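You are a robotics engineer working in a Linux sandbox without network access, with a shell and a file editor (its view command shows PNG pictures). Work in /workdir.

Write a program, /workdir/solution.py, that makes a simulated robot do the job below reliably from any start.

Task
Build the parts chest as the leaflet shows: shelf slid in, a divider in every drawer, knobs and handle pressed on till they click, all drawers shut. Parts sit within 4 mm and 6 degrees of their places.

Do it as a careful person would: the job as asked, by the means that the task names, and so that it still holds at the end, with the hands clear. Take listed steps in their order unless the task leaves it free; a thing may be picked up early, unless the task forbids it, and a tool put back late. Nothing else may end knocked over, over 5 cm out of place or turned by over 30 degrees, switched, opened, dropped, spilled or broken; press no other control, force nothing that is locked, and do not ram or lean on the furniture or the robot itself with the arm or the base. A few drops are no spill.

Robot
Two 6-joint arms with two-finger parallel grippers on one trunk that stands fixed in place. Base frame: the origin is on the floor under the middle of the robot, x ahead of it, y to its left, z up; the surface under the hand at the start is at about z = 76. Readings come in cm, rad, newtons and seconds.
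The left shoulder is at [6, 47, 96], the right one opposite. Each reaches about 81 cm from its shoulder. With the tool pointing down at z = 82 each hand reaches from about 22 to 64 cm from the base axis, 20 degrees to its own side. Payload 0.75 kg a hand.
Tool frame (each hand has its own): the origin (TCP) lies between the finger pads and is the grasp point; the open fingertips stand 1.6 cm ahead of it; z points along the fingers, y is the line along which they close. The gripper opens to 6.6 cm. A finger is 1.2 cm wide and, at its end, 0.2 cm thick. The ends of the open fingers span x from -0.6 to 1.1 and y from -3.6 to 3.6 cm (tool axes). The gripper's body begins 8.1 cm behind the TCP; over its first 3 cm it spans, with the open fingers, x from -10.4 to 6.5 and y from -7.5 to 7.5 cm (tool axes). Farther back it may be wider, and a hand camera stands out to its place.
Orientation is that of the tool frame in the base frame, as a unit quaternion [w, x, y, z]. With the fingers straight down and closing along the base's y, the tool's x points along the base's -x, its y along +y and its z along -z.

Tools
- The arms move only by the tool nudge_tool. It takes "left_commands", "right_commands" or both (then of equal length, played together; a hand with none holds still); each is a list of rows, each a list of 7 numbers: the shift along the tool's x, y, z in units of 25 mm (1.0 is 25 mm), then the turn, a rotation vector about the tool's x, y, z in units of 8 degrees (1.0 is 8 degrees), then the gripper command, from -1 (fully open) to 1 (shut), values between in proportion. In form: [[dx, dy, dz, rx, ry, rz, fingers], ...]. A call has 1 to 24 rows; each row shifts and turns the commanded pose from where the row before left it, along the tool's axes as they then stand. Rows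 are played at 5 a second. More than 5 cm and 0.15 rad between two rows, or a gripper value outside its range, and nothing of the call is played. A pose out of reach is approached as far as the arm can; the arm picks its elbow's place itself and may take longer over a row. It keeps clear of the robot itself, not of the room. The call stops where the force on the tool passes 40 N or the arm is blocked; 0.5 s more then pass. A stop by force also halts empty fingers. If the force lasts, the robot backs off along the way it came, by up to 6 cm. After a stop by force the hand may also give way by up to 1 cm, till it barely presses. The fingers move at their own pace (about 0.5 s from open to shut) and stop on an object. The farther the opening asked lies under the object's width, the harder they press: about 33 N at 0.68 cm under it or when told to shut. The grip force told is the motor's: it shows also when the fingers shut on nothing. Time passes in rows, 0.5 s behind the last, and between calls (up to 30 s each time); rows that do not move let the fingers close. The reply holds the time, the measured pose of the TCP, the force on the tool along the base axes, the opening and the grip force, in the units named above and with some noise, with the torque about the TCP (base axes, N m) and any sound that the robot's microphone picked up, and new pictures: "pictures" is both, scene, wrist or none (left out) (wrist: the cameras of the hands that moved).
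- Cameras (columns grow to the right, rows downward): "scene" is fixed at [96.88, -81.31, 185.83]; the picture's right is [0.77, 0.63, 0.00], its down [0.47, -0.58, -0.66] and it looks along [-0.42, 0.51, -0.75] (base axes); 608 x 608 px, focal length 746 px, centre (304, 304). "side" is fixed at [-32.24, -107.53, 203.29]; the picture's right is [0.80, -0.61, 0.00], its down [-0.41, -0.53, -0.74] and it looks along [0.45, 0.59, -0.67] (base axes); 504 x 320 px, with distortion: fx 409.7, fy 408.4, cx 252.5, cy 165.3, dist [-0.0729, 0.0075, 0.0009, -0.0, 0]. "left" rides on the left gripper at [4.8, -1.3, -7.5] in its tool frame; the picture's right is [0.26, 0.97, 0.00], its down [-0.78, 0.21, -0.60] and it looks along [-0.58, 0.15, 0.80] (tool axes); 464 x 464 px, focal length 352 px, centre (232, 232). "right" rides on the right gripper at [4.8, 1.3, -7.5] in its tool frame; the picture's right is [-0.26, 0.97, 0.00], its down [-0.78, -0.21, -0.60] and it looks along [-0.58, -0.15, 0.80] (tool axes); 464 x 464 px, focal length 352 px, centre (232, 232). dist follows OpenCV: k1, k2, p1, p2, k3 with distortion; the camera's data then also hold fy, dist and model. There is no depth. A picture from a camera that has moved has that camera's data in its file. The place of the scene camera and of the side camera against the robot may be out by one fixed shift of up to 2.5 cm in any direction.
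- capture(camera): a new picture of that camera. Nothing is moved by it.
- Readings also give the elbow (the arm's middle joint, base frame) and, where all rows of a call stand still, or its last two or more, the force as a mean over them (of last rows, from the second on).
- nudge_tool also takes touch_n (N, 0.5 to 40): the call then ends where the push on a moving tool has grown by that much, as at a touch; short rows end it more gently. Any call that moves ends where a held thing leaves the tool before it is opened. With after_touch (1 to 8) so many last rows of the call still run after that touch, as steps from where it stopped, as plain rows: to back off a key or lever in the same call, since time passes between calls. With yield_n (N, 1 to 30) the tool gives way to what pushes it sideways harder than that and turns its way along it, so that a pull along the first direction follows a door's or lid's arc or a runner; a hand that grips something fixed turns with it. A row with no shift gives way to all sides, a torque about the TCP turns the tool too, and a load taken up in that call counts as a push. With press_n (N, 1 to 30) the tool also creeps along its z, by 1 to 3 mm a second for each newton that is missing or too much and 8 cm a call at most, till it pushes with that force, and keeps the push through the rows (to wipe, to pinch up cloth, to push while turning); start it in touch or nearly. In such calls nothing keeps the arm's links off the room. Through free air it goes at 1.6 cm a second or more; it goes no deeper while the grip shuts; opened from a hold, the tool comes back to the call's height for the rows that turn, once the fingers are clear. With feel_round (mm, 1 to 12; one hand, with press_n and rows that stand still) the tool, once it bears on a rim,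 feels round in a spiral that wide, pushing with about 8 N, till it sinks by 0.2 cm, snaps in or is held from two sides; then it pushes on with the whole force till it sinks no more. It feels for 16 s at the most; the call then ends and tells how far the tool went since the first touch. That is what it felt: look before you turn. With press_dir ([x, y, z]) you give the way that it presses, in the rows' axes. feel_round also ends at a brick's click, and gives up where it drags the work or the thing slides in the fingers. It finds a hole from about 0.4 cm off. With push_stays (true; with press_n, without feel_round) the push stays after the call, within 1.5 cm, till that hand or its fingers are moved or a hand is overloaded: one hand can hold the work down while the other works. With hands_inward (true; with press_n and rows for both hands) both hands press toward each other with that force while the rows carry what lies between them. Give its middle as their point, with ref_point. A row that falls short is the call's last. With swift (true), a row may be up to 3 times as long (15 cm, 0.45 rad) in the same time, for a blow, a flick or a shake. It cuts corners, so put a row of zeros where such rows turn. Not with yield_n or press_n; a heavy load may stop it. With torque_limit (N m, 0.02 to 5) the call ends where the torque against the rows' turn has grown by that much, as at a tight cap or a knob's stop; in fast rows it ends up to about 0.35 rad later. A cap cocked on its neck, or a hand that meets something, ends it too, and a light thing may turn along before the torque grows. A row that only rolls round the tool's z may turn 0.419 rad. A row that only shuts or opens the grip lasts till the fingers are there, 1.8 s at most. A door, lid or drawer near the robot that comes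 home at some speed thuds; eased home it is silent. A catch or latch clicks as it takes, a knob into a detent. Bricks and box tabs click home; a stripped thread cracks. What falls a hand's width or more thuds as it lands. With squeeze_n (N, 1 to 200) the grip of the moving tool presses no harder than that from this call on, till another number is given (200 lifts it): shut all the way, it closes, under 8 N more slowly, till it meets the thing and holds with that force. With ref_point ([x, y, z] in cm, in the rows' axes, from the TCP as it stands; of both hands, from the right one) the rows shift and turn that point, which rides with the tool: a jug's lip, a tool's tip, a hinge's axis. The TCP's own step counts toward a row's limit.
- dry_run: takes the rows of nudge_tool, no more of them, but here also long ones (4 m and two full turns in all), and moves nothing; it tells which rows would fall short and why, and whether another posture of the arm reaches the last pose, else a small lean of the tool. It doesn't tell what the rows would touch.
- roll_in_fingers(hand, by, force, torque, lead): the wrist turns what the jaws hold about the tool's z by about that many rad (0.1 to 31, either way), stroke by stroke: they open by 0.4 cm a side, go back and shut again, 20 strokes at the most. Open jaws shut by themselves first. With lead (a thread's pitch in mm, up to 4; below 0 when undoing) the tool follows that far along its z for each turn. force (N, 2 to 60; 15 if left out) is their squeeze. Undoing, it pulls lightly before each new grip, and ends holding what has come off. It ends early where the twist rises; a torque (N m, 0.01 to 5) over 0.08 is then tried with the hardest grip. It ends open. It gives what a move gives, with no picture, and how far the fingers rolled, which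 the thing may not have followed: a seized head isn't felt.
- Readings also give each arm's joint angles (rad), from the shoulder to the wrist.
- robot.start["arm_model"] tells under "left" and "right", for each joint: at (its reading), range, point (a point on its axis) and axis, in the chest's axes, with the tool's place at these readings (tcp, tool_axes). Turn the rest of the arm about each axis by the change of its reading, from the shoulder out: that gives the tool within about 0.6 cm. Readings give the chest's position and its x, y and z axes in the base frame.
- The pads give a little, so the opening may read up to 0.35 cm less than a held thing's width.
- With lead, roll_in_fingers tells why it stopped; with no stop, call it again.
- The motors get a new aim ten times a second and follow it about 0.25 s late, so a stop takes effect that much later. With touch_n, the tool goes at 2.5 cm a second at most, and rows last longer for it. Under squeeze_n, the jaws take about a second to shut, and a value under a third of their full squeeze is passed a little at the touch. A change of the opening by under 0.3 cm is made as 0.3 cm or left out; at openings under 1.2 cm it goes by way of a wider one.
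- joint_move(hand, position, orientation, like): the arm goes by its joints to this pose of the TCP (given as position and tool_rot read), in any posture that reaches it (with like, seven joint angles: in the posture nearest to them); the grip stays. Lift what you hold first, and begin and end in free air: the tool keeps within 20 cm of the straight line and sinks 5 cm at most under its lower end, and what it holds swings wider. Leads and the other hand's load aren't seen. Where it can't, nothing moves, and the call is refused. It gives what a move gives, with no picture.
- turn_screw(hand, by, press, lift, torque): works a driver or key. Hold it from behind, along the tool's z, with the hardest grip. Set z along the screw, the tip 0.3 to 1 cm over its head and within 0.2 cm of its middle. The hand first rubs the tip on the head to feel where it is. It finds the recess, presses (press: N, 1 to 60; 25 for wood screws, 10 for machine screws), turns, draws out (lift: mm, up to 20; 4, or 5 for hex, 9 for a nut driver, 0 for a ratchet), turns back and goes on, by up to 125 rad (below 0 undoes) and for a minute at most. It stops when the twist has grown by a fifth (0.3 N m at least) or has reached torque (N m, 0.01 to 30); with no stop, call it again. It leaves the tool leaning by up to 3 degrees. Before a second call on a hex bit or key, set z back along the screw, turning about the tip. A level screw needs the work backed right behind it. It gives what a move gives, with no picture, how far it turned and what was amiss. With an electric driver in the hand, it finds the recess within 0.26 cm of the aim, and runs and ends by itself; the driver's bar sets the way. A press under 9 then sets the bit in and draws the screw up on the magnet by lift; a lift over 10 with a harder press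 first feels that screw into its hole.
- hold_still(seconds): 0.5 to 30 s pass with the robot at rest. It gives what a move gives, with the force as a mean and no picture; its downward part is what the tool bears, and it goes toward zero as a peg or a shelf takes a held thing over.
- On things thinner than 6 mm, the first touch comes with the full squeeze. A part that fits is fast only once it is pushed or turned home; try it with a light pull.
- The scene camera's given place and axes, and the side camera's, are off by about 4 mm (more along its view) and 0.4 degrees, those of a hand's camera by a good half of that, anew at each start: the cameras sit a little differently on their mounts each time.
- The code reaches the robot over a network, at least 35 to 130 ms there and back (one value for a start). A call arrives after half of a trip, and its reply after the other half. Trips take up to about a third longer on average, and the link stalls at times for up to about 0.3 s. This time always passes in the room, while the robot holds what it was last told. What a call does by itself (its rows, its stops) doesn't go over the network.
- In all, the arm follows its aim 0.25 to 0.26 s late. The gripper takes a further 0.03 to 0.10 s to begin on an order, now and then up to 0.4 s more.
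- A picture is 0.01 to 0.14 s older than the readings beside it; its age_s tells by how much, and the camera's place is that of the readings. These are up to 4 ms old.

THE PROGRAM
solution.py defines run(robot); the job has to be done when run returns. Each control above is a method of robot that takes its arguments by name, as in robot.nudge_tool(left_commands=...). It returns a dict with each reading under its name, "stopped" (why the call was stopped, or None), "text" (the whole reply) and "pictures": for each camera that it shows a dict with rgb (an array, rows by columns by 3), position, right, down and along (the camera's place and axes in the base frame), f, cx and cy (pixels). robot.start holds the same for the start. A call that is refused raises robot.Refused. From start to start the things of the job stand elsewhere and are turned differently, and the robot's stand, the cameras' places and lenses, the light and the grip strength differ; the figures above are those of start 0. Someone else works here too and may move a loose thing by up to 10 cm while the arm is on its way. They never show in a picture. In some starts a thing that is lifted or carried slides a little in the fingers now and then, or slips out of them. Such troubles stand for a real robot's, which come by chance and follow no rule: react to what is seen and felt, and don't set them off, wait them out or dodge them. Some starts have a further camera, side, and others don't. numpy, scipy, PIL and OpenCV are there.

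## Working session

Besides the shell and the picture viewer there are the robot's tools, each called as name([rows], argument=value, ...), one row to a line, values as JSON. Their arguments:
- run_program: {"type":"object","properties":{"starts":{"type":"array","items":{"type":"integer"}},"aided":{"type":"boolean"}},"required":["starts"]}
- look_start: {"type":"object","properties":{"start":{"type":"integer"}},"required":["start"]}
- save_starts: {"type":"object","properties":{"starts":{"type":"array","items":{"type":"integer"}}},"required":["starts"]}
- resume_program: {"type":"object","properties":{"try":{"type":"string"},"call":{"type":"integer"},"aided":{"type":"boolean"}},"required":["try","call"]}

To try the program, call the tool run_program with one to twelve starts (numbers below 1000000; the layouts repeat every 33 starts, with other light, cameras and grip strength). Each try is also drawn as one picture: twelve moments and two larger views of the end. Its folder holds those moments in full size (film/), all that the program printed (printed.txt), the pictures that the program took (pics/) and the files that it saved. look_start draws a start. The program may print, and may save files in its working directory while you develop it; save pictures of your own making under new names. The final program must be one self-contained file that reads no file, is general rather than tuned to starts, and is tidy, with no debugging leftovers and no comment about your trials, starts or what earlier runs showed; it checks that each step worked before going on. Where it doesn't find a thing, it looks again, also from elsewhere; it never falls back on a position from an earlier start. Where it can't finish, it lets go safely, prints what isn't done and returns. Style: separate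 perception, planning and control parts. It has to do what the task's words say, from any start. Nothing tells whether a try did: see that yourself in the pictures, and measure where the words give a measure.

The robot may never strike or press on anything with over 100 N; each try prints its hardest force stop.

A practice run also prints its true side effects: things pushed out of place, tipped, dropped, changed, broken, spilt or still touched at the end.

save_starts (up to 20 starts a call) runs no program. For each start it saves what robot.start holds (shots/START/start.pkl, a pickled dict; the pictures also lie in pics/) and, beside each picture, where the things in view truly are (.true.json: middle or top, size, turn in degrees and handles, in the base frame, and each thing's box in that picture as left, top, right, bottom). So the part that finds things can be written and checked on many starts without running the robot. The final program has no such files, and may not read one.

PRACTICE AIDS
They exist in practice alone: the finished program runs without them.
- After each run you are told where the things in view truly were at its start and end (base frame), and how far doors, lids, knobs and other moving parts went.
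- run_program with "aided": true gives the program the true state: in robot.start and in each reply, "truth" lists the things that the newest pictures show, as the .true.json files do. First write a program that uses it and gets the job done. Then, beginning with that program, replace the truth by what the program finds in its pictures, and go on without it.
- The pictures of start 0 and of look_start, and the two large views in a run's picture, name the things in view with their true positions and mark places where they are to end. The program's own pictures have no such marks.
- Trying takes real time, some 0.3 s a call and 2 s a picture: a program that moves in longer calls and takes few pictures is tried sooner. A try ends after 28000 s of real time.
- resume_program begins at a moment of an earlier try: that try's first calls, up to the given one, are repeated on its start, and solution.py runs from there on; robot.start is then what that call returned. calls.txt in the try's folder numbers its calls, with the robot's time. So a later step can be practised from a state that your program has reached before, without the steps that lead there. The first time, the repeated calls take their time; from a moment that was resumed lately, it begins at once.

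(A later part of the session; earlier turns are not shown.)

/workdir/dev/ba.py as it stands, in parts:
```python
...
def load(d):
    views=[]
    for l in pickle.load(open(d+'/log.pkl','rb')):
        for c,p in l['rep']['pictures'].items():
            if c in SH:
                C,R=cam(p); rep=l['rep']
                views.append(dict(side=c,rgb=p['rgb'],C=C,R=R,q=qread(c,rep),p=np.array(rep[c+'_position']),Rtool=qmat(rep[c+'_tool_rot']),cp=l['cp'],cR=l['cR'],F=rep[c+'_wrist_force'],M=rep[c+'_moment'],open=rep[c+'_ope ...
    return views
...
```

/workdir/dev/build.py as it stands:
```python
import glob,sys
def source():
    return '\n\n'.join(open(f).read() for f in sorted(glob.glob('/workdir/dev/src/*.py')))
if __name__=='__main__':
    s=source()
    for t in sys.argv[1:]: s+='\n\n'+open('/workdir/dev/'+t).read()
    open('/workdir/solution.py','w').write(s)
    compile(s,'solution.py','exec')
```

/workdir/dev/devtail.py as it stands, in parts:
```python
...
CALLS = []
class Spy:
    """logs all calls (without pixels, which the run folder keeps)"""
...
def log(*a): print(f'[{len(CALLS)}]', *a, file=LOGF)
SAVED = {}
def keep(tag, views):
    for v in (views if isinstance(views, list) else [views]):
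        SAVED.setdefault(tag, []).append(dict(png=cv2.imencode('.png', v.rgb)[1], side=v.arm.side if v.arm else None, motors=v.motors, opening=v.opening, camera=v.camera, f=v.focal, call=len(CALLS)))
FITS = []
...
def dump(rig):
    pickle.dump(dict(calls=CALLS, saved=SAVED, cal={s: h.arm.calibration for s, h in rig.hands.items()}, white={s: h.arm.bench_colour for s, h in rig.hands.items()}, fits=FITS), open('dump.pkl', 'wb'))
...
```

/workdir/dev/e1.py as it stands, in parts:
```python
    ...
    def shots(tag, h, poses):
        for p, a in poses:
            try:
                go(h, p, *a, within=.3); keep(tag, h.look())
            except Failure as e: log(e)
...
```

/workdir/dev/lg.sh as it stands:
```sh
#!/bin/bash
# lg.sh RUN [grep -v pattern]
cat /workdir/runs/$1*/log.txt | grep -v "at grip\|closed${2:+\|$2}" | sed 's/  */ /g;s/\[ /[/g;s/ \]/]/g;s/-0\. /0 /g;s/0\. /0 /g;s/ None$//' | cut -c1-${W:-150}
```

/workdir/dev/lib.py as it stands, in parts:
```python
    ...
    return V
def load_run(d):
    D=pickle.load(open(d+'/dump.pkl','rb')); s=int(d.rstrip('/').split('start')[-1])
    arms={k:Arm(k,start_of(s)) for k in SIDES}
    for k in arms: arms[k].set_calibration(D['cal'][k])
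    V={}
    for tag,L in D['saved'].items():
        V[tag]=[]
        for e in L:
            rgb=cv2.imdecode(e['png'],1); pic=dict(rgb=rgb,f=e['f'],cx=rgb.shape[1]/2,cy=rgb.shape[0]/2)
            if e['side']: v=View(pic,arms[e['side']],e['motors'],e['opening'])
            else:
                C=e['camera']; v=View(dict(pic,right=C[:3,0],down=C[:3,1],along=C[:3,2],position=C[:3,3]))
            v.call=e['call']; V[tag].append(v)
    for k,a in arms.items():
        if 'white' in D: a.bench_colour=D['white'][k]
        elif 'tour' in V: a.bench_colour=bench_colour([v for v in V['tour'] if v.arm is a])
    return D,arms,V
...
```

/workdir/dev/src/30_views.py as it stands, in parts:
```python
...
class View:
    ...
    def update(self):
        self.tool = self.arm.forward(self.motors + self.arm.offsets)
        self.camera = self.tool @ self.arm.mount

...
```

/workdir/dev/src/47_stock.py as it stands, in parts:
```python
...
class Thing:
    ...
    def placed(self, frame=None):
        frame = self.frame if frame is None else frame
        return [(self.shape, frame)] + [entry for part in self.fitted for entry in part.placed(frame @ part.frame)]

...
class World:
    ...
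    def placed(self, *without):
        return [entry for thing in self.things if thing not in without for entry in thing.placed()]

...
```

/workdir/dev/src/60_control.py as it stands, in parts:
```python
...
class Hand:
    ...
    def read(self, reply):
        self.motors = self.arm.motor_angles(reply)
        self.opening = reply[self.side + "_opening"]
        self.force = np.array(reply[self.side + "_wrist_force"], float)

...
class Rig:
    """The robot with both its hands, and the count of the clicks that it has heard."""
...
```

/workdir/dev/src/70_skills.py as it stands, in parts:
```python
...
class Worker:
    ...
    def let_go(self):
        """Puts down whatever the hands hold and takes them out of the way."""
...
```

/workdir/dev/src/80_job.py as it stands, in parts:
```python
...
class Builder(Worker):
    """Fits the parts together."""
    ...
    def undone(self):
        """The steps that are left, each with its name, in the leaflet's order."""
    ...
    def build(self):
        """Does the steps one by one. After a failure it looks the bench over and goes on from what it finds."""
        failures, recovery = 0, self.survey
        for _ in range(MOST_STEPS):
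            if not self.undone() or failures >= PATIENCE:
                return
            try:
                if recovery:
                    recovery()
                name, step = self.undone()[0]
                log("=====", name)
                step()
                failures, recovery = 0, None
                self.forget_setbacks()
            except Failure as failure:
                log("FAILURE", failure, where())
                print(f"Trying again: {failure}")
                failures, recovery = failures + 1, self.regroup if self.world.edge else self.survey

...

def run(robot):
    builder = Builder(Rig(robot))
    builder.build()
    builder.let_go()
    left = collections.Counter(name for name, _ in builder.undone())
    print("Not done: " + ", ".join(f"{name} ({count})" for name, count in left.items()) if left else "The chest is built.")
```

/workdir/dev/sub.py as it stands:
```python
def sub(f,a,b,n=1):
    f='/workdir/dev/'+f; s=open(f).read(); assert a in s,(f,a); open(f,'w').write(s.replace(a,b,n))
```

```bash
cd /workdir/dev; python3 - <<'E'
from sub import sub
sub('devtail.py','''        SAVED.setdefault(tag, []).append(dict(png=cv2.imencode('.png', v.rgb)[1], side''','''        if not hasattr(v, 'at'):
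            b = cv2.imencode('.png', v.rgb)[1].tobytes(); v.at = (BIN.tell(), len(b)); BIN.write(b); BIN.flush()
        SAVED.setdefault(tag, []).append(dict(at=v.at, side''')
sub('devtail.py','SAVED = {}',"SAVED = {}; BIN = open('shots.bin', 'wb')")
sub('devtail.py','''def run(robot):
    rig = Rig(Spy(robot))''','''def run(robot):
    global print
    rig = Rig(Spy(robot))''') if 0 else None
sub('lib.py','''            rgb=cv2.imdecode(e['png'],1);''','''            if 'at' in e:
                V[tag].append(Lazy(d,e,arms)); continue
            rgb=cv2.imdecode(e['png'],1);''')
sub('lib.py','def load_run(d):','''class Lazy(View):
    def __init__(s,d,e,arms):
        s.d,s.at,s.call=d,e['at'],e['call']; s.focal=e['f']; s.centre=np.array([231.5,231.5]); s.arm,s.motors,s.opening=arms[e['side']],e['motors'],e['opening']; s.update()
    @functools.cached_property
    def rgb(s):
        f=open(s.d+'/shots.bin','rb'); f.seek(s.at[0]); return cv2.imdecode(np.frombuffer(f.read(s.at[1]),np.uint8),1)
def load_run(d):''')
sub('src/80_job.py','''                print(f"Trying again: {failure}")\n''','')
E
cat > e11.py <<'E'
def experiment(rig):
    b = Builder(rig)
    try: b.build(); b.let_go()
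    finally:
        pickle.dump([(s.name, F) for s, F in b.world.placed()], open('end.pkl', 'wb'))
        n = open('log.txt').read().count('FAILURE')
        print(len(CALLS), 'calls', n, 'failures; left', len(b.undone()))
E
python3 build.py devtail.py e11.py; python3 -c "
import json;print(json.load(open('/workdir/runs/018_start4/pics/003_left.json')).keys())"
```

```text
dict_keys(['position', 'right', 'down', 'along', 'f', 'cx', 'cy', 'age_s'])
```

run_program(starts=[4,27], aided=true)

```text
start 4: the program ran to its end; ended at 1238 s after 599 calls; force stops 0; side effects: none; picture: runs/020_start4/film.png
truly, at the start (base frame, cm): chest case middle [58.0, 8.3, 81.3], turned -93.0 degrees; ribbed shelf middle [68.7, -25.1, 77.9], turned 91.0 degrees; small steel drawer middle [45.0, 43.2, 77.8], turned -83.0 degrees; drawer divider middle [52.2, -16.2, 78.4], turned -97.0 degrees; small steel drawer middle [41.6, 32.0, 77.8], turned -90.0 degrees; drawer divider middle [51.8, -19.4, 78.4], turned -97.0 degrees; small steel drawer middle [42.5, 22.5, 77.8], turned -68.0 degrees; drawer divider middle [51.4, -22.6, 78.4], turned -97.0 degrees; small steel drawer middle [65.5, 43.7, 77.8], turned -66.0 degrees; drawer divider middle [51.0, -25.7, 78.4], turned -97.0 degrees; small steel drawer middle [57.3, 32.4, 77.8], turned -80.0 degrees; drawer divider middle [50.6, -28.9, 78.4], turned -97.0 degrees; small steel drawer middle [55.7, 23.7, 77.8], turned -80.0 degrees; drawer divider middle [50.2, -32.1, 78.4], turned -97.0 degrees; red knob middle [44.5, -7.9, 76.8], turned -130.0 degrees; red knob middle [39.3, -7.3, 76.9], turned 95.0 degrees
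truly, at the end (base frame, cm): chest case middle [53.0, 53.5, 81.3], turned -58.0 degrees; ribbed shelf middle [53.1, 53.4, 82.2], turned 122.0 degrees; small steel drawer middle [44.3, 39.2, 77.8], turned 29.0 degrees; drawer divider middle [44.2, 39.5, 77.8], turned 119.0 degrees; small steel drawer middle [46.1, 29.2, 77.8], turned 119.0 degrees; drawer divider middle [59.1, -26.0, 76.1], turned 88.0 degrees; small steel drawer middle [47.8, -4.8, 77.8], turned -118.0 degrees; drawer divider middle [56.2, 34.8, 77.8], turned -121.0 degrees; small steel drawer middle [52.1, 3.2, 77.8], turned -121.0 degrees; drawer divider middle [49.8, 21.0, 77.8], turned -150.0 degrees; small steel drawer middle [56.4, 35.0, 77.8], turned 149.0 degrees; drawer divider middle [45.9, 29.0, 77.8], turned -150.0 degrees; small steel drawer middle [50.1, 21.1, 77.8], turned 119.0 degrees; drawer divider middle [48.1, -5.0, 77.8], turned -28.0 degrees; red knob middle [44.5, -7.9, 76.8], turned -130.0 degrees; red knob middle [39.3, -7.3, 76.9], turned 95.0 degrees
599 calls 8 failures; left 15

start 27: the program ran to its end; ended at 1805 s after 684 calls; force stops 0; side effects: none; picture: runs/020_start27/film.png
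truly, at the start (base frame, cm): chest case middle [52.7, -6.8, 81.3], turned -94.0 degrees; ribbed shelf middle [68.4, -29.1, 77.9], turned -97.0 degrees; small steel drawer middle [46.8, 34.8, 77.8], turned -89.0 degrees; drawer divider middle [52.5, -20.6, 78.4], turned -96.0 degrees; small steel drawer middle [47.8, 26.2, 77.8], turned -81.0 degrees; drawer divider middle [52.2, -23.8, 78.4], turned -96.0 degrees; small steel drawer middle [41.5, 17.1, 77.8], turned -79.0 degrees; drawer divider middle [51.9, -26.9, 78.4], turned -96.0 degrees; small steel drawer middle [64.3, 37.8, 77.8], turned -55.0 degrees; drawer divider middle [51.5, -30.1, 78.4], turned -96.0 degrees; small steel drawer middle [59.8, 26.5, 77.8], turned -91.0 degrees; drawer divider middle [51.2, -33.3, 78.4], turned -96.0 degrees; small steel drawer middle [59.0, 14.8, 77.8], turned -67.0 degrees; drawer divider middle [50.9, -36.5, 78.4], turned -96.0 degrees; red knob middle [37.6, -33.5, 76.8], turned 148.0 degrees; red knob middle [41.7, -43.5, 76.9], turned -123.0 degrees
truly, at the end (base frame, cm): chest case middle [52.8, -6.8, 81.3], turned -94.0 degrees; ribbed shelf middle [52.8, -6.9, 82.2], turned -94.0 degrees; small steel drawer middle [46.3, 7.5, 77.8], turned -150.0 degrees; drawer divider middle [52.4, -20.7, 78.4], turned -96.0 degrees; small steel drawer middle [44.5, 19.9, 77.8], turned 120.0 degrees; drawer divider middle [52.1, -23.9, 78.4], turned -95.0 degrees; small steel drawer middle [42.4, 43.7, 77.8], turned 0.0 degrees; drawer divider middle [42.5, 44.0, 77.8], turned -90.0 degrees; small steel drawer middle [64.3, 37.8, 77.8], turned -55.0 degrees; drawer divider middle [51.5, -30.2, 78.4], turned -95.0 degrees; small steel drawer middle [58.3, 23.6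, 77.8], turned -90.0 degrees; drawer divider middle [55.9, -40.1, 77.6], turned -30.0 degrees; small steel drawer middle [59.0, 14.8, 77.8], turned -67.0 degrees; drawer divider middle [44.2, 19.7, 77.8], turned -150.0 degrees; red knob middle [37.6, -33.5, 76.8], turned 148.0 degrees; red knob middle [41.7, -43.5, 76.9], turned -123.0 degrees
684 calls 18 failures; left 18
```

```bash
cd /workdir/dev; W=130 ./lg.sh 020_start4 'steer\|measure\|hold\|confirm\|found\|SIGHT\|PUT\|WATCH'
```

```text
[20] calibration 0.06220677125702755 2329
[22] ===== fitting a shelf
[22] TAKE case left [0 4. 10.07] 300 20 0.0 [57.66 9.31 76. -1.7 0.]
[40] TAKE shelf right [-2.7 -2.79 0.48] 0 25 0 [69.05 -23.91 77.05 1.92 8.01]
[53] sighting shelf left [0.09 -0.03 -0.05 -0.7 0.17 -0.32] 0.78 27
[53] sighting case left [0.01 -0.11 -0.07 -0.26 0.26 0.21] 0.95 82
[53] sighting shelf right [-0.02 0.01 0.03 0.11 -0.01 0.12] 0.76 28
[53] sighting case right [0 0 0 0 0 0.] 0.0 0
[53] trust [0.96 0.85 0.98] 2.2
[57] sighting shelf left [-0.03 0 0.04 -0.58 0.21 -0.39] 0.87 38
[57] sighting case left [-0.02 -0.03 -0.03 -0.12 0.23 -0.1] 0.94 83
[57] sighting shelf right [0 0 0.01 0 -0.07 0.02] 0.79 28
[57] sighting case right [0 0 0 0 0 0.] 0.0 0
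[57] trust [0.94 0.93 0.98] 1.1
[65] sighting shelf left [-0.04 0.01 -0.01 -0.11 0.11 0.12] 0.94 49
[65] sighting case left [-0.01 -0.03 -0.01 -0.18 0.18 0.04] 0.93 82
[65] sighting shelf right [-0.01 0 -0.02 0.07 0.34 0.06] 0.79 28
[65] sighting case right [0 0 0 0 0 0.] 0.0 0
[65] trust [0.99 0.94 0.99] 0.6
[65] ENTERED 0.69 of 0.9 [0.06 -0.11]
[68] sighting shelf left [-0.16 0.01 0 0.46 -0.04 0.07] 0.92 27
[68] sighting case left [0.06 -0.08 -0.02 -0.12 0.25 0.09] 0.9 107
[68] sighting shelf right [0.02 0.01 0.02 0.32 -0.32 0.07] 0.79 28
[68] sighting case right [0.15 0.2 0.08 -0.04 -0.21 0.16] 0.97 36
[68] trust [0.9 0.67 0.94 0.86] 8.6
[68] SLID [-2.71 -0.09 0.07] -2.6340453483386956
[70] ===== pushing a shelf home
[70] PUSH HOME shelf left 0 36 0.0 1.0546100786342896
[72] seated shelf [-3.24 -0.04 0.09 -0.01 -0.02 2.55] 0.83 51 [-3.25 0.03 0.02]
[79] pushed [0.06 -0.28 -0.6 0.61 -0.02 -0.33]
[80] PUSH HOME shelf left 0 36 0.0 1.0155426669943188
[81] seated shelf [-0.27 0.03 0.06 0.01 0.01 -1.55] 0.88 52 [-0.27 -0.04 0.02]
[88] pushed [0.3 0.07 -0.1 -0.02 0.24 -0.02]
[89] PUSH HOME shelf left 0 36 0.0 0.9770880859844784
[90] seated shelf [0.04 -0.06 0.04 0 0 0.03] 0.93 54 [0.02 -0.12 0.02]
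[90] ===== fitting a divider
[90] TAKE drawer left [-2.6 0 1.4] 0 25 0.0 [41.85 23.24 76. 23.59 0.]
[103] TAKE divider right [0 0 2.1] -90 15 0.0 [50.52 -31.25 76.8 83.23 0.]
[117] sighting divider left [0.09 0.12 0.11 -1.99 -0.02 0.24] 1.0 32
[117] sighting drawer left [0.36 0.11 0.07 0 0.08 -0.85] 0.93 73
[117] sighting divider right [0.02 0.09 0.03 0.24 -0.18 0.26] 0.93 16
[117] sighting drawer right [-0.06 -0.04 0.03 0.87 0.26 -0.61] 0.91 49
[117] trust [0.93 0.84 0.9 0.84] 11.1
[117] FACING [10.7 8.2]
[118] sighting divider left [0 0 -0.01 0.5 0.02 0.05] 0.99 32
[118] sighting drawer left [0.09 0 -0.01 -0.01 0.07 0.04] 0.93 73
[118] sighting divider right [0.01 0.11 -0.01 0.38 -0.2 0.52] 0.93 15
[118] sighting drawer right [0 0.03 0 0.39 0.11 0.] 0.91 49
[118] trust [0.97 0.97 0.92 0.94] 0.5
[126] sighting divider left [0 0.06 0 0.1 0.11 0.03] 1.0 32
[126] sighting drawer left [0.02 0.01 0.04 -0.01 0.03 0.04] 0.92 59
[126] sighting divider right [0 0.12 0.01 0.52 -0.08 0.49] 0.83 16
[126] sighting drawer right [-0.03 -0.01 0 0.29 0.07 0.12] 0.96 48
[126] trust [0.98 0.97 0.94 0.96] 1.3
[132] sighting divider left [-0.02 -0.14 -0.3 -1.95 0.16 -0.23] 0.7 27
[132] sighting drawer left [-0.45 -0.01 0.14 -0.02 0.07 0.87] 0.97 56
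[132] sighting divider right [0 0.01 -0.02 -0.06 0 0.06] 0.78 12
[132] sighting drawer right [-0.06 0.05 -0.03 0.18 -0.05 0.5] 0.99 42
[132] trust [0.89 0.56 0.83 0.96] 5.5
[132] ENTERED 1.62 of 1.3 [0.02 -0.14]
[133] DOWN [0 0.01 0.]
[136] seated divider [0 0.01 0.31 0 0 -0.18] 0.94 20 [-0.08 0.01 0.08]
[136] ===== pushing a divider home
[136] PUSH HOME divider right 0 15 0.0 4.104110203868274
[138] seated divider [-0.06 0.21 0.33 0 0 -0.11] 0.83 24 [-0.08 0.01 0.08]
[145] pushed [-0.17 0 -0.33 -0.02 -0.32 -0.3]
[146] PUSH HOME divider right 0 15 0.0 4.139073006476983
[147] seated divider [0.11 0.24 0.1 0 0 0.06] 0.94 24 [0.06 -0.04 0.08]
[147] ===== fitting a divider
[147] MAKE ROOM for drawer handle
[147] TAKE handle left [1.48 -4. 0.22] 180 20 0.0 [46.59 5.27 76.62 12.82 93.5]
[167] MAKE ROOM for drawer case
[167] TAKE case left [0 4. 10.07] 270 20 0.0 [55.86 6. 75.92 15.86 0.31]
[180] TAKE drawer left [-2.6 0 1.4] 0 25 0.0 [55.04 24.7 76. 11.54 0.]
[192] TAKE divider right [0 0 2.1] -90 30 0.0 [51.22 -24.94 76.8 83.54 0.]
[207] sighting divider left [0.1 -0.21 0.08 -0.88 -0.4 0.08] 1.0 24
[207] sighting drawer left [-0.07 0.04 0.04 -0.01 -0.04 -0.17] 0.95 67
[207] sighting divider right [0.01 0.01 0 0.65 0.04 -0.2] 0.94 19
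[207] sighting drawer right [-0.06 -0.01 0.03 -0.02 0.03 -0.5] 0.95 43
[207] trust [0.94 0.96 0.94 0.98] 2.9
[207] FACING [9.3 7.]
[208] sighting divider left [0.08 -0.03 0 -0.83 -0.51 0.18] 1.0 24
[208] sighting drawer left [0.02 0 0.03 -0.01 -0.05 0.04] 0.96 66
[208] sighting divider right [0.01 0.08 -0.03 0.96 0.01 0.07] 0.92 19
[208] sighting drawer right [0 0.01 0 0.09 0.07 -0.] 0.95 43
[208] trust [0.96 0.99 0.97 1.] 0.2
[216] sighting divider left [0.06 0.03 -0.07 0.14 -0.64 0.26] 1.0 24
[216] sighting drawer left [-0.07 0.02 0.01 0 -0.03 0.3] 0.96 63
[216] sighting divider right [0 0.1 -0.04 0.99 0.04 0.35] 0.92 19
[216] sighting drawer right [0.02 -0.02 -0.01 0.04 -0.01 0.05] 0.95 46
[216] trust [0.97 0.95 0.98 0.99] 0.8
[224] sighting divider left [-0.01 0.08 0.05 0.84 -0.31 0.02] 0.96 24
[224] sighting drawer left [-0.07 -0.04 0.05 0.02 0.04 0.29] 0.93 58
[224] sighting divider right [-0.01 0.07 -0.03 1.22 0.42 -0.17] 0.93 16
[224] sighting drawer right [-0.09 -0.01 -0.02 0 -0.02 0.1] 0.88 48
[224] trust [0.99 0.98 0.97 0.99] 1.6
[224] ENTERED 1.08 of 1.3 [0.01 0.05]
[225] DOWN [0.13 -0.11 0.02]
[228] seated divider [0.05 -0.01 0.02 0 0 -0.13] 0.98 18 [0.01 0.07 0.08]
[228] TAKE drawer left [0.5 0 1.4] 0 20 0.0 [51.57 3.86 76.03 -29.57 0.02]
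[243] ===== pushing a shelf home
[243] PUSH HOME shelf left 0 36 0.0 1.0728687947171993
[245] seated shelf [-0.03 -0.09 0.07 0 0 0.18] 0.89 64 [-0.02 -0.14 0.02]
[245] ===== fitting a divider
[245] TAKE drawer left [0.5 0 1.4] 0 20 0.0 [40.77 32.61 76. 1.21 0.]
[256] TAKE divider right [0 0 2.1] -90 30 0.0 [50.88 -28.09 76.8 83.18 0.]
[270] sighting divider left [0.14 -0.03 -0.07 -1.66 -0.8 0.26] 1.0 24
[270] sighting drawer left [-0.02 0.04 0.02 0.01 -0.03 0.09] 0.96 66
[270] sighting divider right [0.01 0.03 -0.02 0.31 -0.22 0.32] 0.73 16
[270] sighting drawer right [-0.03 -0.01 0.02 0.07 0.08 -0.2] 0.98 46
[270] trust [0.95 0.99 0.99 0.99] 0.7
[270] FACING [8.1 4.9]
[271] sighting divider left [0.08 0.04 -0.04 0.74 -0.66 0.29] 1.0 24
[271] sighting drawer left [0 0.01 0.02 0 -0.04 0.22] 0.95 66
[271] sighting divider right [0.01 0.06 0 0.68 -0.1 0.16] 0.74 16
[271] sighting drawer right [0.02 0.01 0 0.06 0.05 0.02] 0.98 46
[271] trust [0.98 0.98 1. 0.99] 0.1
[279] sighting divider left [0.06 -0.02 -0.03 -0.01 -0.41 0.14] 1.0 24
[279] sighting drawer left [-0.05 0 0.02 0 -0.04 0.03] 0.95 60
[279] sighting divider right [0.01 0.03 0 0.4 -0.06 -0.04] 0.75 16
[279] sighting drawer right [-0.02 -0.01 -0.01 0.02 0.01 -0.06] 0.96 46
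[279] trust [0.99 0.99 0.99 1.] 0.2
[288] sighting divider left [-0.02 0.07 -0.03 1.87 -0.06 -0.19] 0.95 22
[288] sighting drawer left [-0.04 0.08 0.04 0 0.05 0.22] 0.96 55
[288] sighting divider right [-0.01 -0.03 -0.02 -0.19 0.15 0.13] 0.82 13
[288] sighting drawer right [-0.01 0.13 0.01 0.29 -0.07 0.51] 0.95 46
[288] trust [0.97 0.96 0.99 0.96] 1.0
[288] ENTERED 1.05 of 1.3 [-0.01 0.03]
[289] DOWN [0.1 -0.04 0.04]
[292] seated divider [0.06 -0.02 0.1 0 0 0.05] 1.0 18 [0.01 0.07 0.08]
[292] TAKE drawer left [-2.6 0 1.4] 0 25 0.0 [51.54 3.67 76.01 -30.33 0.06]
[305] ===== fitting a divider
[305] TAKE drawer left [-2.6 0 1.4] 0 25 0.0 [56.45 33.33 76. 10.6 0.]
[318] TAKE divider right [0 0 2.1] -90 30 0.0 [51.63 -21.72 76.8 83.48 0.]
[331] sighting divider left [0.01 0.05 -0.03 0.59 0.06 0.04] 1.0 24
[331] sighting drawer left [-0.05 0.07 0.02 0 -0.05 -0.17] 0.95 66
[331] sighting divider right [0.01 0.03 -0.03 0.14 -0.15 0.27] 0.99 18
[331] sighting drawer right [-0.06 -0.01 0.03 -0.04 0.12 -0.54] 0.95 43
[331] trust [0.99 0.97 0.99 0.99] 0.6
[331] FACING [6.6 5.2]
[332] sighting divider left [0.04 0 -0.04 -0.09 -0.31 0.22] 1.0 24
[332] sighting drawer left [0 0 0.02 0 -0.02 0.04] 0.95 66
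[332] sighting divider right [0 0.04 -0.01 0.14 -0.07 0.21] 0.99 18
[332] sighting drawer right [0 0 -0.01 0.08 0.05 0.05] 0.94 43
[332] trust [0.99 0.99 0.99 1.] 0.1
[340] sighting divider left [0.05 -0.08 -0.01 -0.67 -0.44 0.17] 1.0 24
[340] sighting drawer left [-0.04 -0.03 0.03 0.01 -0.03 -0.11] 0.95 60
[340] sighting divider right [0 0.05 -0.01 0.14 -0.06 0.29] 0.98 18
[340] sighting drawer right [0.01 0.05 -0.02 0.04 0 -0.09] 0.98 45
[340] trust [0.99 0.98 0.99 0.99] 0.8
[345] sighting divider left [-0.11 0.05 -0.1 0.2 0.91 0.33] 1.0 24
[345] sighting drawer left [-0.06 0.24 0.07 0 -0.07 0.18] 0.95 61
[345] sighting divider right [0 0.1 0 0.37 -0.07 0.45] 0.81 18
[345] sighting drawer right [0 0.27 0.02 0.26 -0.04 0.67] 0.95 48
[345] trust [0.88 0.9 0.91 0.96] 2.5
[345] ENTERED 0.83 of 1.3 [0.08 0.02]
[346] DOWN [-0.09 -0.04 -0.06]
[349] seated divider [-0.01 0 0.17 0 0 0.01] 0.98 18 [-0.08 0.01 0.08]
[349] TAKE drawer left [0.5 0 1.4] 0 20 0.0 [51.75 4.16 76.01 -29.09 0.07]
[362] ===== fitting a divider
[362] TAKE drawer left [0.5 0 1.4] 0 20 0.0 [43.95 43.87 76. 8.35 0.]
[390] ===== fitting a divider
[390] TAKE drawer left [0.5 0 1.4] 0 20 0.0 [42.67 38.92 76. -9.36 0.]
[405] TAKE divider right [0 0 2.1] -90 30 0.0 [52.21 -16.07 76.8 83.62 0.]
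[420] sighting divider left [0.02 -0.01 0 -0.53 0.36 -0.01] 0.99 24
[420] sighting drawer left [0.11 0.03 0.03 0.02 0 -0.15] 0.95 66
[420] sighting divider right [0.01 0.03 0 -0.23 -0.39 0.17] 0.76 16
[420] sighting drawer right [0.11 -0.03 0.03 0.13 0.04 -0.33] 0.95 42
[420] trust [1. 0.99 0.99 0.99] 0.8
[420] FACING [7.8 3.4]
[421] sighting divider left [-0.01 0.01 0.01 -0.51 0.43 -0.02] 0.99 24
[421] sighting drawer left [-0.03 0.01 0.02 0.01 0 0.07] 0.96 66
[421] sighting divider right [0.01 0.04 0.01 -0.01 -0.28 0.11] 0.78 16
[421] sighting drawer right [0 -0.01 0.01 0.06 0.02 -0.02] 0.95 42
[421] trust [1. 0.99 1. 1.] 0.1
[425] sighting divider left [0.06 -0.05 -0.03 -1.02 -0.64 0.26] 1.0 24
[425] sighting drawer left [-0.01 -0.01 0.04 -0.01 -0.05 0.] 0.95 61
[425] sighting divider right [0 0.05 -0.01 0.21 -0.11 0.35] 0.82 16
[425] sighting drawer right [-0.02 0.02 -0.03 0.01 0 -0.02] 0.98 47
[425] trust [0.98 0.98 0.99 0.99] 1.0
[428] sighting divider left [-0.07 -0.02 -0.1 0.03 0.88 0.07] 0.98 24
[428] sighting drawer left [-0.08 0.11 0.05 0 -0.05 -0.04] 0.95 58
[428] sighting divider right [-0.01 0.09 0 0.35 0.18 0.48] 0.82 16
[428] sighting drawer right [-0.04 0.17 -0.03 -0.12 0.04 -0.21] 0.97 48
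[428] trust [0.88 0.94 0.9 0.97] 2.3
[428] ENTERED 0.81 of 1.3 [0.06 0.06]
[429] DOWN [0 0.21 0.03]
[432] seated divider [0.03 -0.01 0.01 0 0 -0.29] 0.99 18 [-0.03 -0.07 0.08]
[432] TAKE drawer left [-2.6 0 1.4] 0 25 0.0 [51.54 3.79 76.02 -29.79 0.05]
[445] ===== fitting a divider
[445] TAKE drawer left [-4.1 1. 2.5] 90 0 0.0 [64.18 44.69 76. 23.56 0.]
[456] TAKE divider right [0 0 2.1] -90 30 0.0 [51.82 -19.07 76.8 83.19 0.]
[465] FAILURE no clear path for the right hand fit_divider>travel>go>plan_path
[486] ===== fitting a divider
[486] FAILURE no clear path for the right hand fit_divider>travel>go>plan_path
[507] ===== fitting a divider
[507] FAILURE no clear path for the right hand fit_divider>travel>go>plan_path
[528] ===== fitting a divider
[528] FAILURE no clear path for the right hand fit_divider>travel>go>plan_path
[549] ===== fitting a divider
[549] FAILURE no clear path for the right hand fit_divider>travel>go>plan_path
[570] ===== fitting a divider
[570] FAILURE no clear path for the right hand fit_divider>travel>go>plan_path
[591] ===== fitting a divider
[591] FAILURE no clear path for the right hand fit_divider>travel>go>plan_path
```

```bash
cd /workdir/dev; cat > lg.sh <<'E'
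#!/bin/bash
# lg.sh RUN [from to [level]]  level 0: steps, 1: +takes, 2: +details, 3: all
case ${4:-1} in
0) P='FAILURE\|MAKE\|Trace\|Error';;
1) P='FAILURE\|MAKE\|Trace\|Error\|TAKE\|PUT\|=====\|PUSH HOME\|peek';;
2) P='FAILURE\|MAKE\|Trace\|Error\|TAKE\|PUT\|=====\|PUSH\|ENTERED\|seated\|measure\|hold \|found\|SLID\|DOWN\|closed\|FACING\|MEET';;
*) P='.';;
esac
cat /workdir/runs/$1*/log.txt | awk -v a=${2:-0} -v b=${3:-99999} '{n=substr($1,2)+0; if(n>=a&&n<=b)print}' | grep "$P" | sed -E 's/(\.[0-9]{2})[0-9]+/\1/g;s/  */ /g;s/\[ /[/g;s/ \]/]/g;s/-?0\.( |\])/0\1/g;s/ None$//;s/===== /= /;s/^\[([0-9]+)\]/\1/' | cut -c1-${W:-140}
E
./lg.sh 020_start27 | awk 'NR<=60'; ./lg.sh 020_start27 0 9999 0 | tail -12
```

```text
22 = fitting a shelf
22 TAKE shelf right [-2.7 -2.79 0.59] 0 40 0 [68.5 -28.76 77.16 -7.58 12.1]
50 = pushing a shelf home
50 PUSH HOME shelf right 0 36 0.0 0.0
60 PUSH HOME shelf right 0 36 0.0 0.0
61 = fitting a divider
61 TAKE drawer left [-2.6 0 1.4] 0 25 0.0 [41.52 17.35 76. 11.49 0]
72 PUT drawer [46.25 8. 76. -60 0]
77 TAKE divider right [0 0 2.1] -90 30 0.0 [51.14 -36.15 76.8 84.44 0]
88 FAILURE no clear path for the right hand fit_divider>travel>go>plan_path
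109 = fitting a divider
109 FAILURE no clear path for the right hand fit_divider>travel>go>plan_path
130 = fitting a divider
130 FAILURE no clear path for the right hand fit_divider>travel>go>plan_path
151 = fitting a divider
151 FAILURE no clear path for the right hand fit_divider>travel>go>plan_path
172 = fitting a divider
172 FAILURE no clear path for the right hand fit_divider>travel>go>plan_path
193 = fitting a divider
193 MAKE ROOM for drawer drawer
193 TAKE drawer left [-2.6 0 1.4] 0 25 0.0 [46.49 7.82 76. -60.46 0]
202 PUT drawer [46.25 44. 76. 90 0]
208 TAKE drawer left [-2.6 0 1.4] 0 25 0.0 [47.76 26.49 76. 9.56 0]
217 PUT drawer [46.25 8. 76. -60 0]
245 TAKE drawer left [0.5 0 1.4] 0 20 0.0 [46.59 7.78 75.98 -59.88 0.08]
254 PUT drawer [44.25 20 76. -150 0]
259 = fitting a divider
259 TAKE drawer left [-2.6 0 1.4] 0 25 0.0 [59.78 26.84 76. -0.95 0]
268 PUT drawer [46.25 8. 76. -60 0]
273 TAKE divider right [0 0 2.1] -90 30 0.0 [52.17 -27.1 76.8 84.56 0]
281 FAILURE no clear path for the right hand fit_divider>travel>go>plan_path
302 = fitting a divider
302 FAILURE no clear path for the right hand fit_divider>travel>go>plan_path
323 = fitting a divider
323 FAILURE no clear path for the right hand fit_divider>travel>go>plan_path
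344 = fitting a divider
344 FAILURE no clear path for the right hand fit_divider>travel>go>plan_path
365 = fitting a divider
365 FAILURE no clear path for the right hand fit_divider>travel>go>plan_path
386 = fitting a divider
386 FAILURE no clear path for the right hand fit_divider>travel>go>plan_path
407 = fitting a divider
407 MAKE ROOM for drawer drawer
407 TAKE drawer left [-2.6 0 1.4] 0 25 0.0 [46.39 7.87 76. -60.42 0]
418 PUT drawer [54.25 24. 76. -60 0]
423 TAKE drawer left [0 0 1.4] 180 0 0.0 [46.25 43.9 76. 89.46 0]
431 PUT drawer [44.25 10 76. 150 0]
457 TAKE drawer left [-0.5 0 1.4] 180 20 0.0 [44.8 10.08 75.92 149.15 0.1]
471 PUT drawer [42.25 44. 76. 90 0]
476 = fitting a divider
476 TAKE drawer left [-2.6 0 1.4] 0 25 0.0 [54.17 23.88 76. -58.53 0]
486 PUT drawer [46.25 8. 76. -60 0]
491 TAKE divider right [0 0 2.1] -90 30 0.0 [51.9 -33.62 76.8 84.9 0]
504 FAILURE no clear path for the right hand fit_divider>travel>go>plan_path
525 = fitting a divider
525 FAILURE no clear path for the right hand fit_divider>travel>go>plan_path
546 = fitting a divider
546 FAILURE no clear path for the right hand fit_divider>travel>go>plan_path
567 = fitting a divider
567 FAILURE no clear path for the right hand fit_divider>travel>go>plan_path
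344 FAILURE no clear path for the right hand fit_divider>travel>go>plan_path
365 FAILURE no clear path for the right hand fit_divider>travel>go>plan_path
386 FAILURE no clear path for the right hand fit_divider>travel>go>plan_path
407 MAKE ROOM for drawer drawer
504 FAILURE no clear path for the right hand fit_divider>travel>go>plan_path
525 FAILURE no clear path for the right hand fit_divider>travel>go>plan_path
546 FAILURE no clear path for the right hand fit_divider>travel>go>plan_path
567 FAILURE no clear path for the right hand fit_divider>travel>go>plan_path
588 FAILURE no clear path for the right hand fit_divider>travel>go>plan_path
609 FAILURE no clear path for the right hand fit_divider>travel>go>plan_path
630 MAKE ROOM for drawer drawer
676 FAILURE no clear path for the right hand fit_divider>travel>go>plan_path
```

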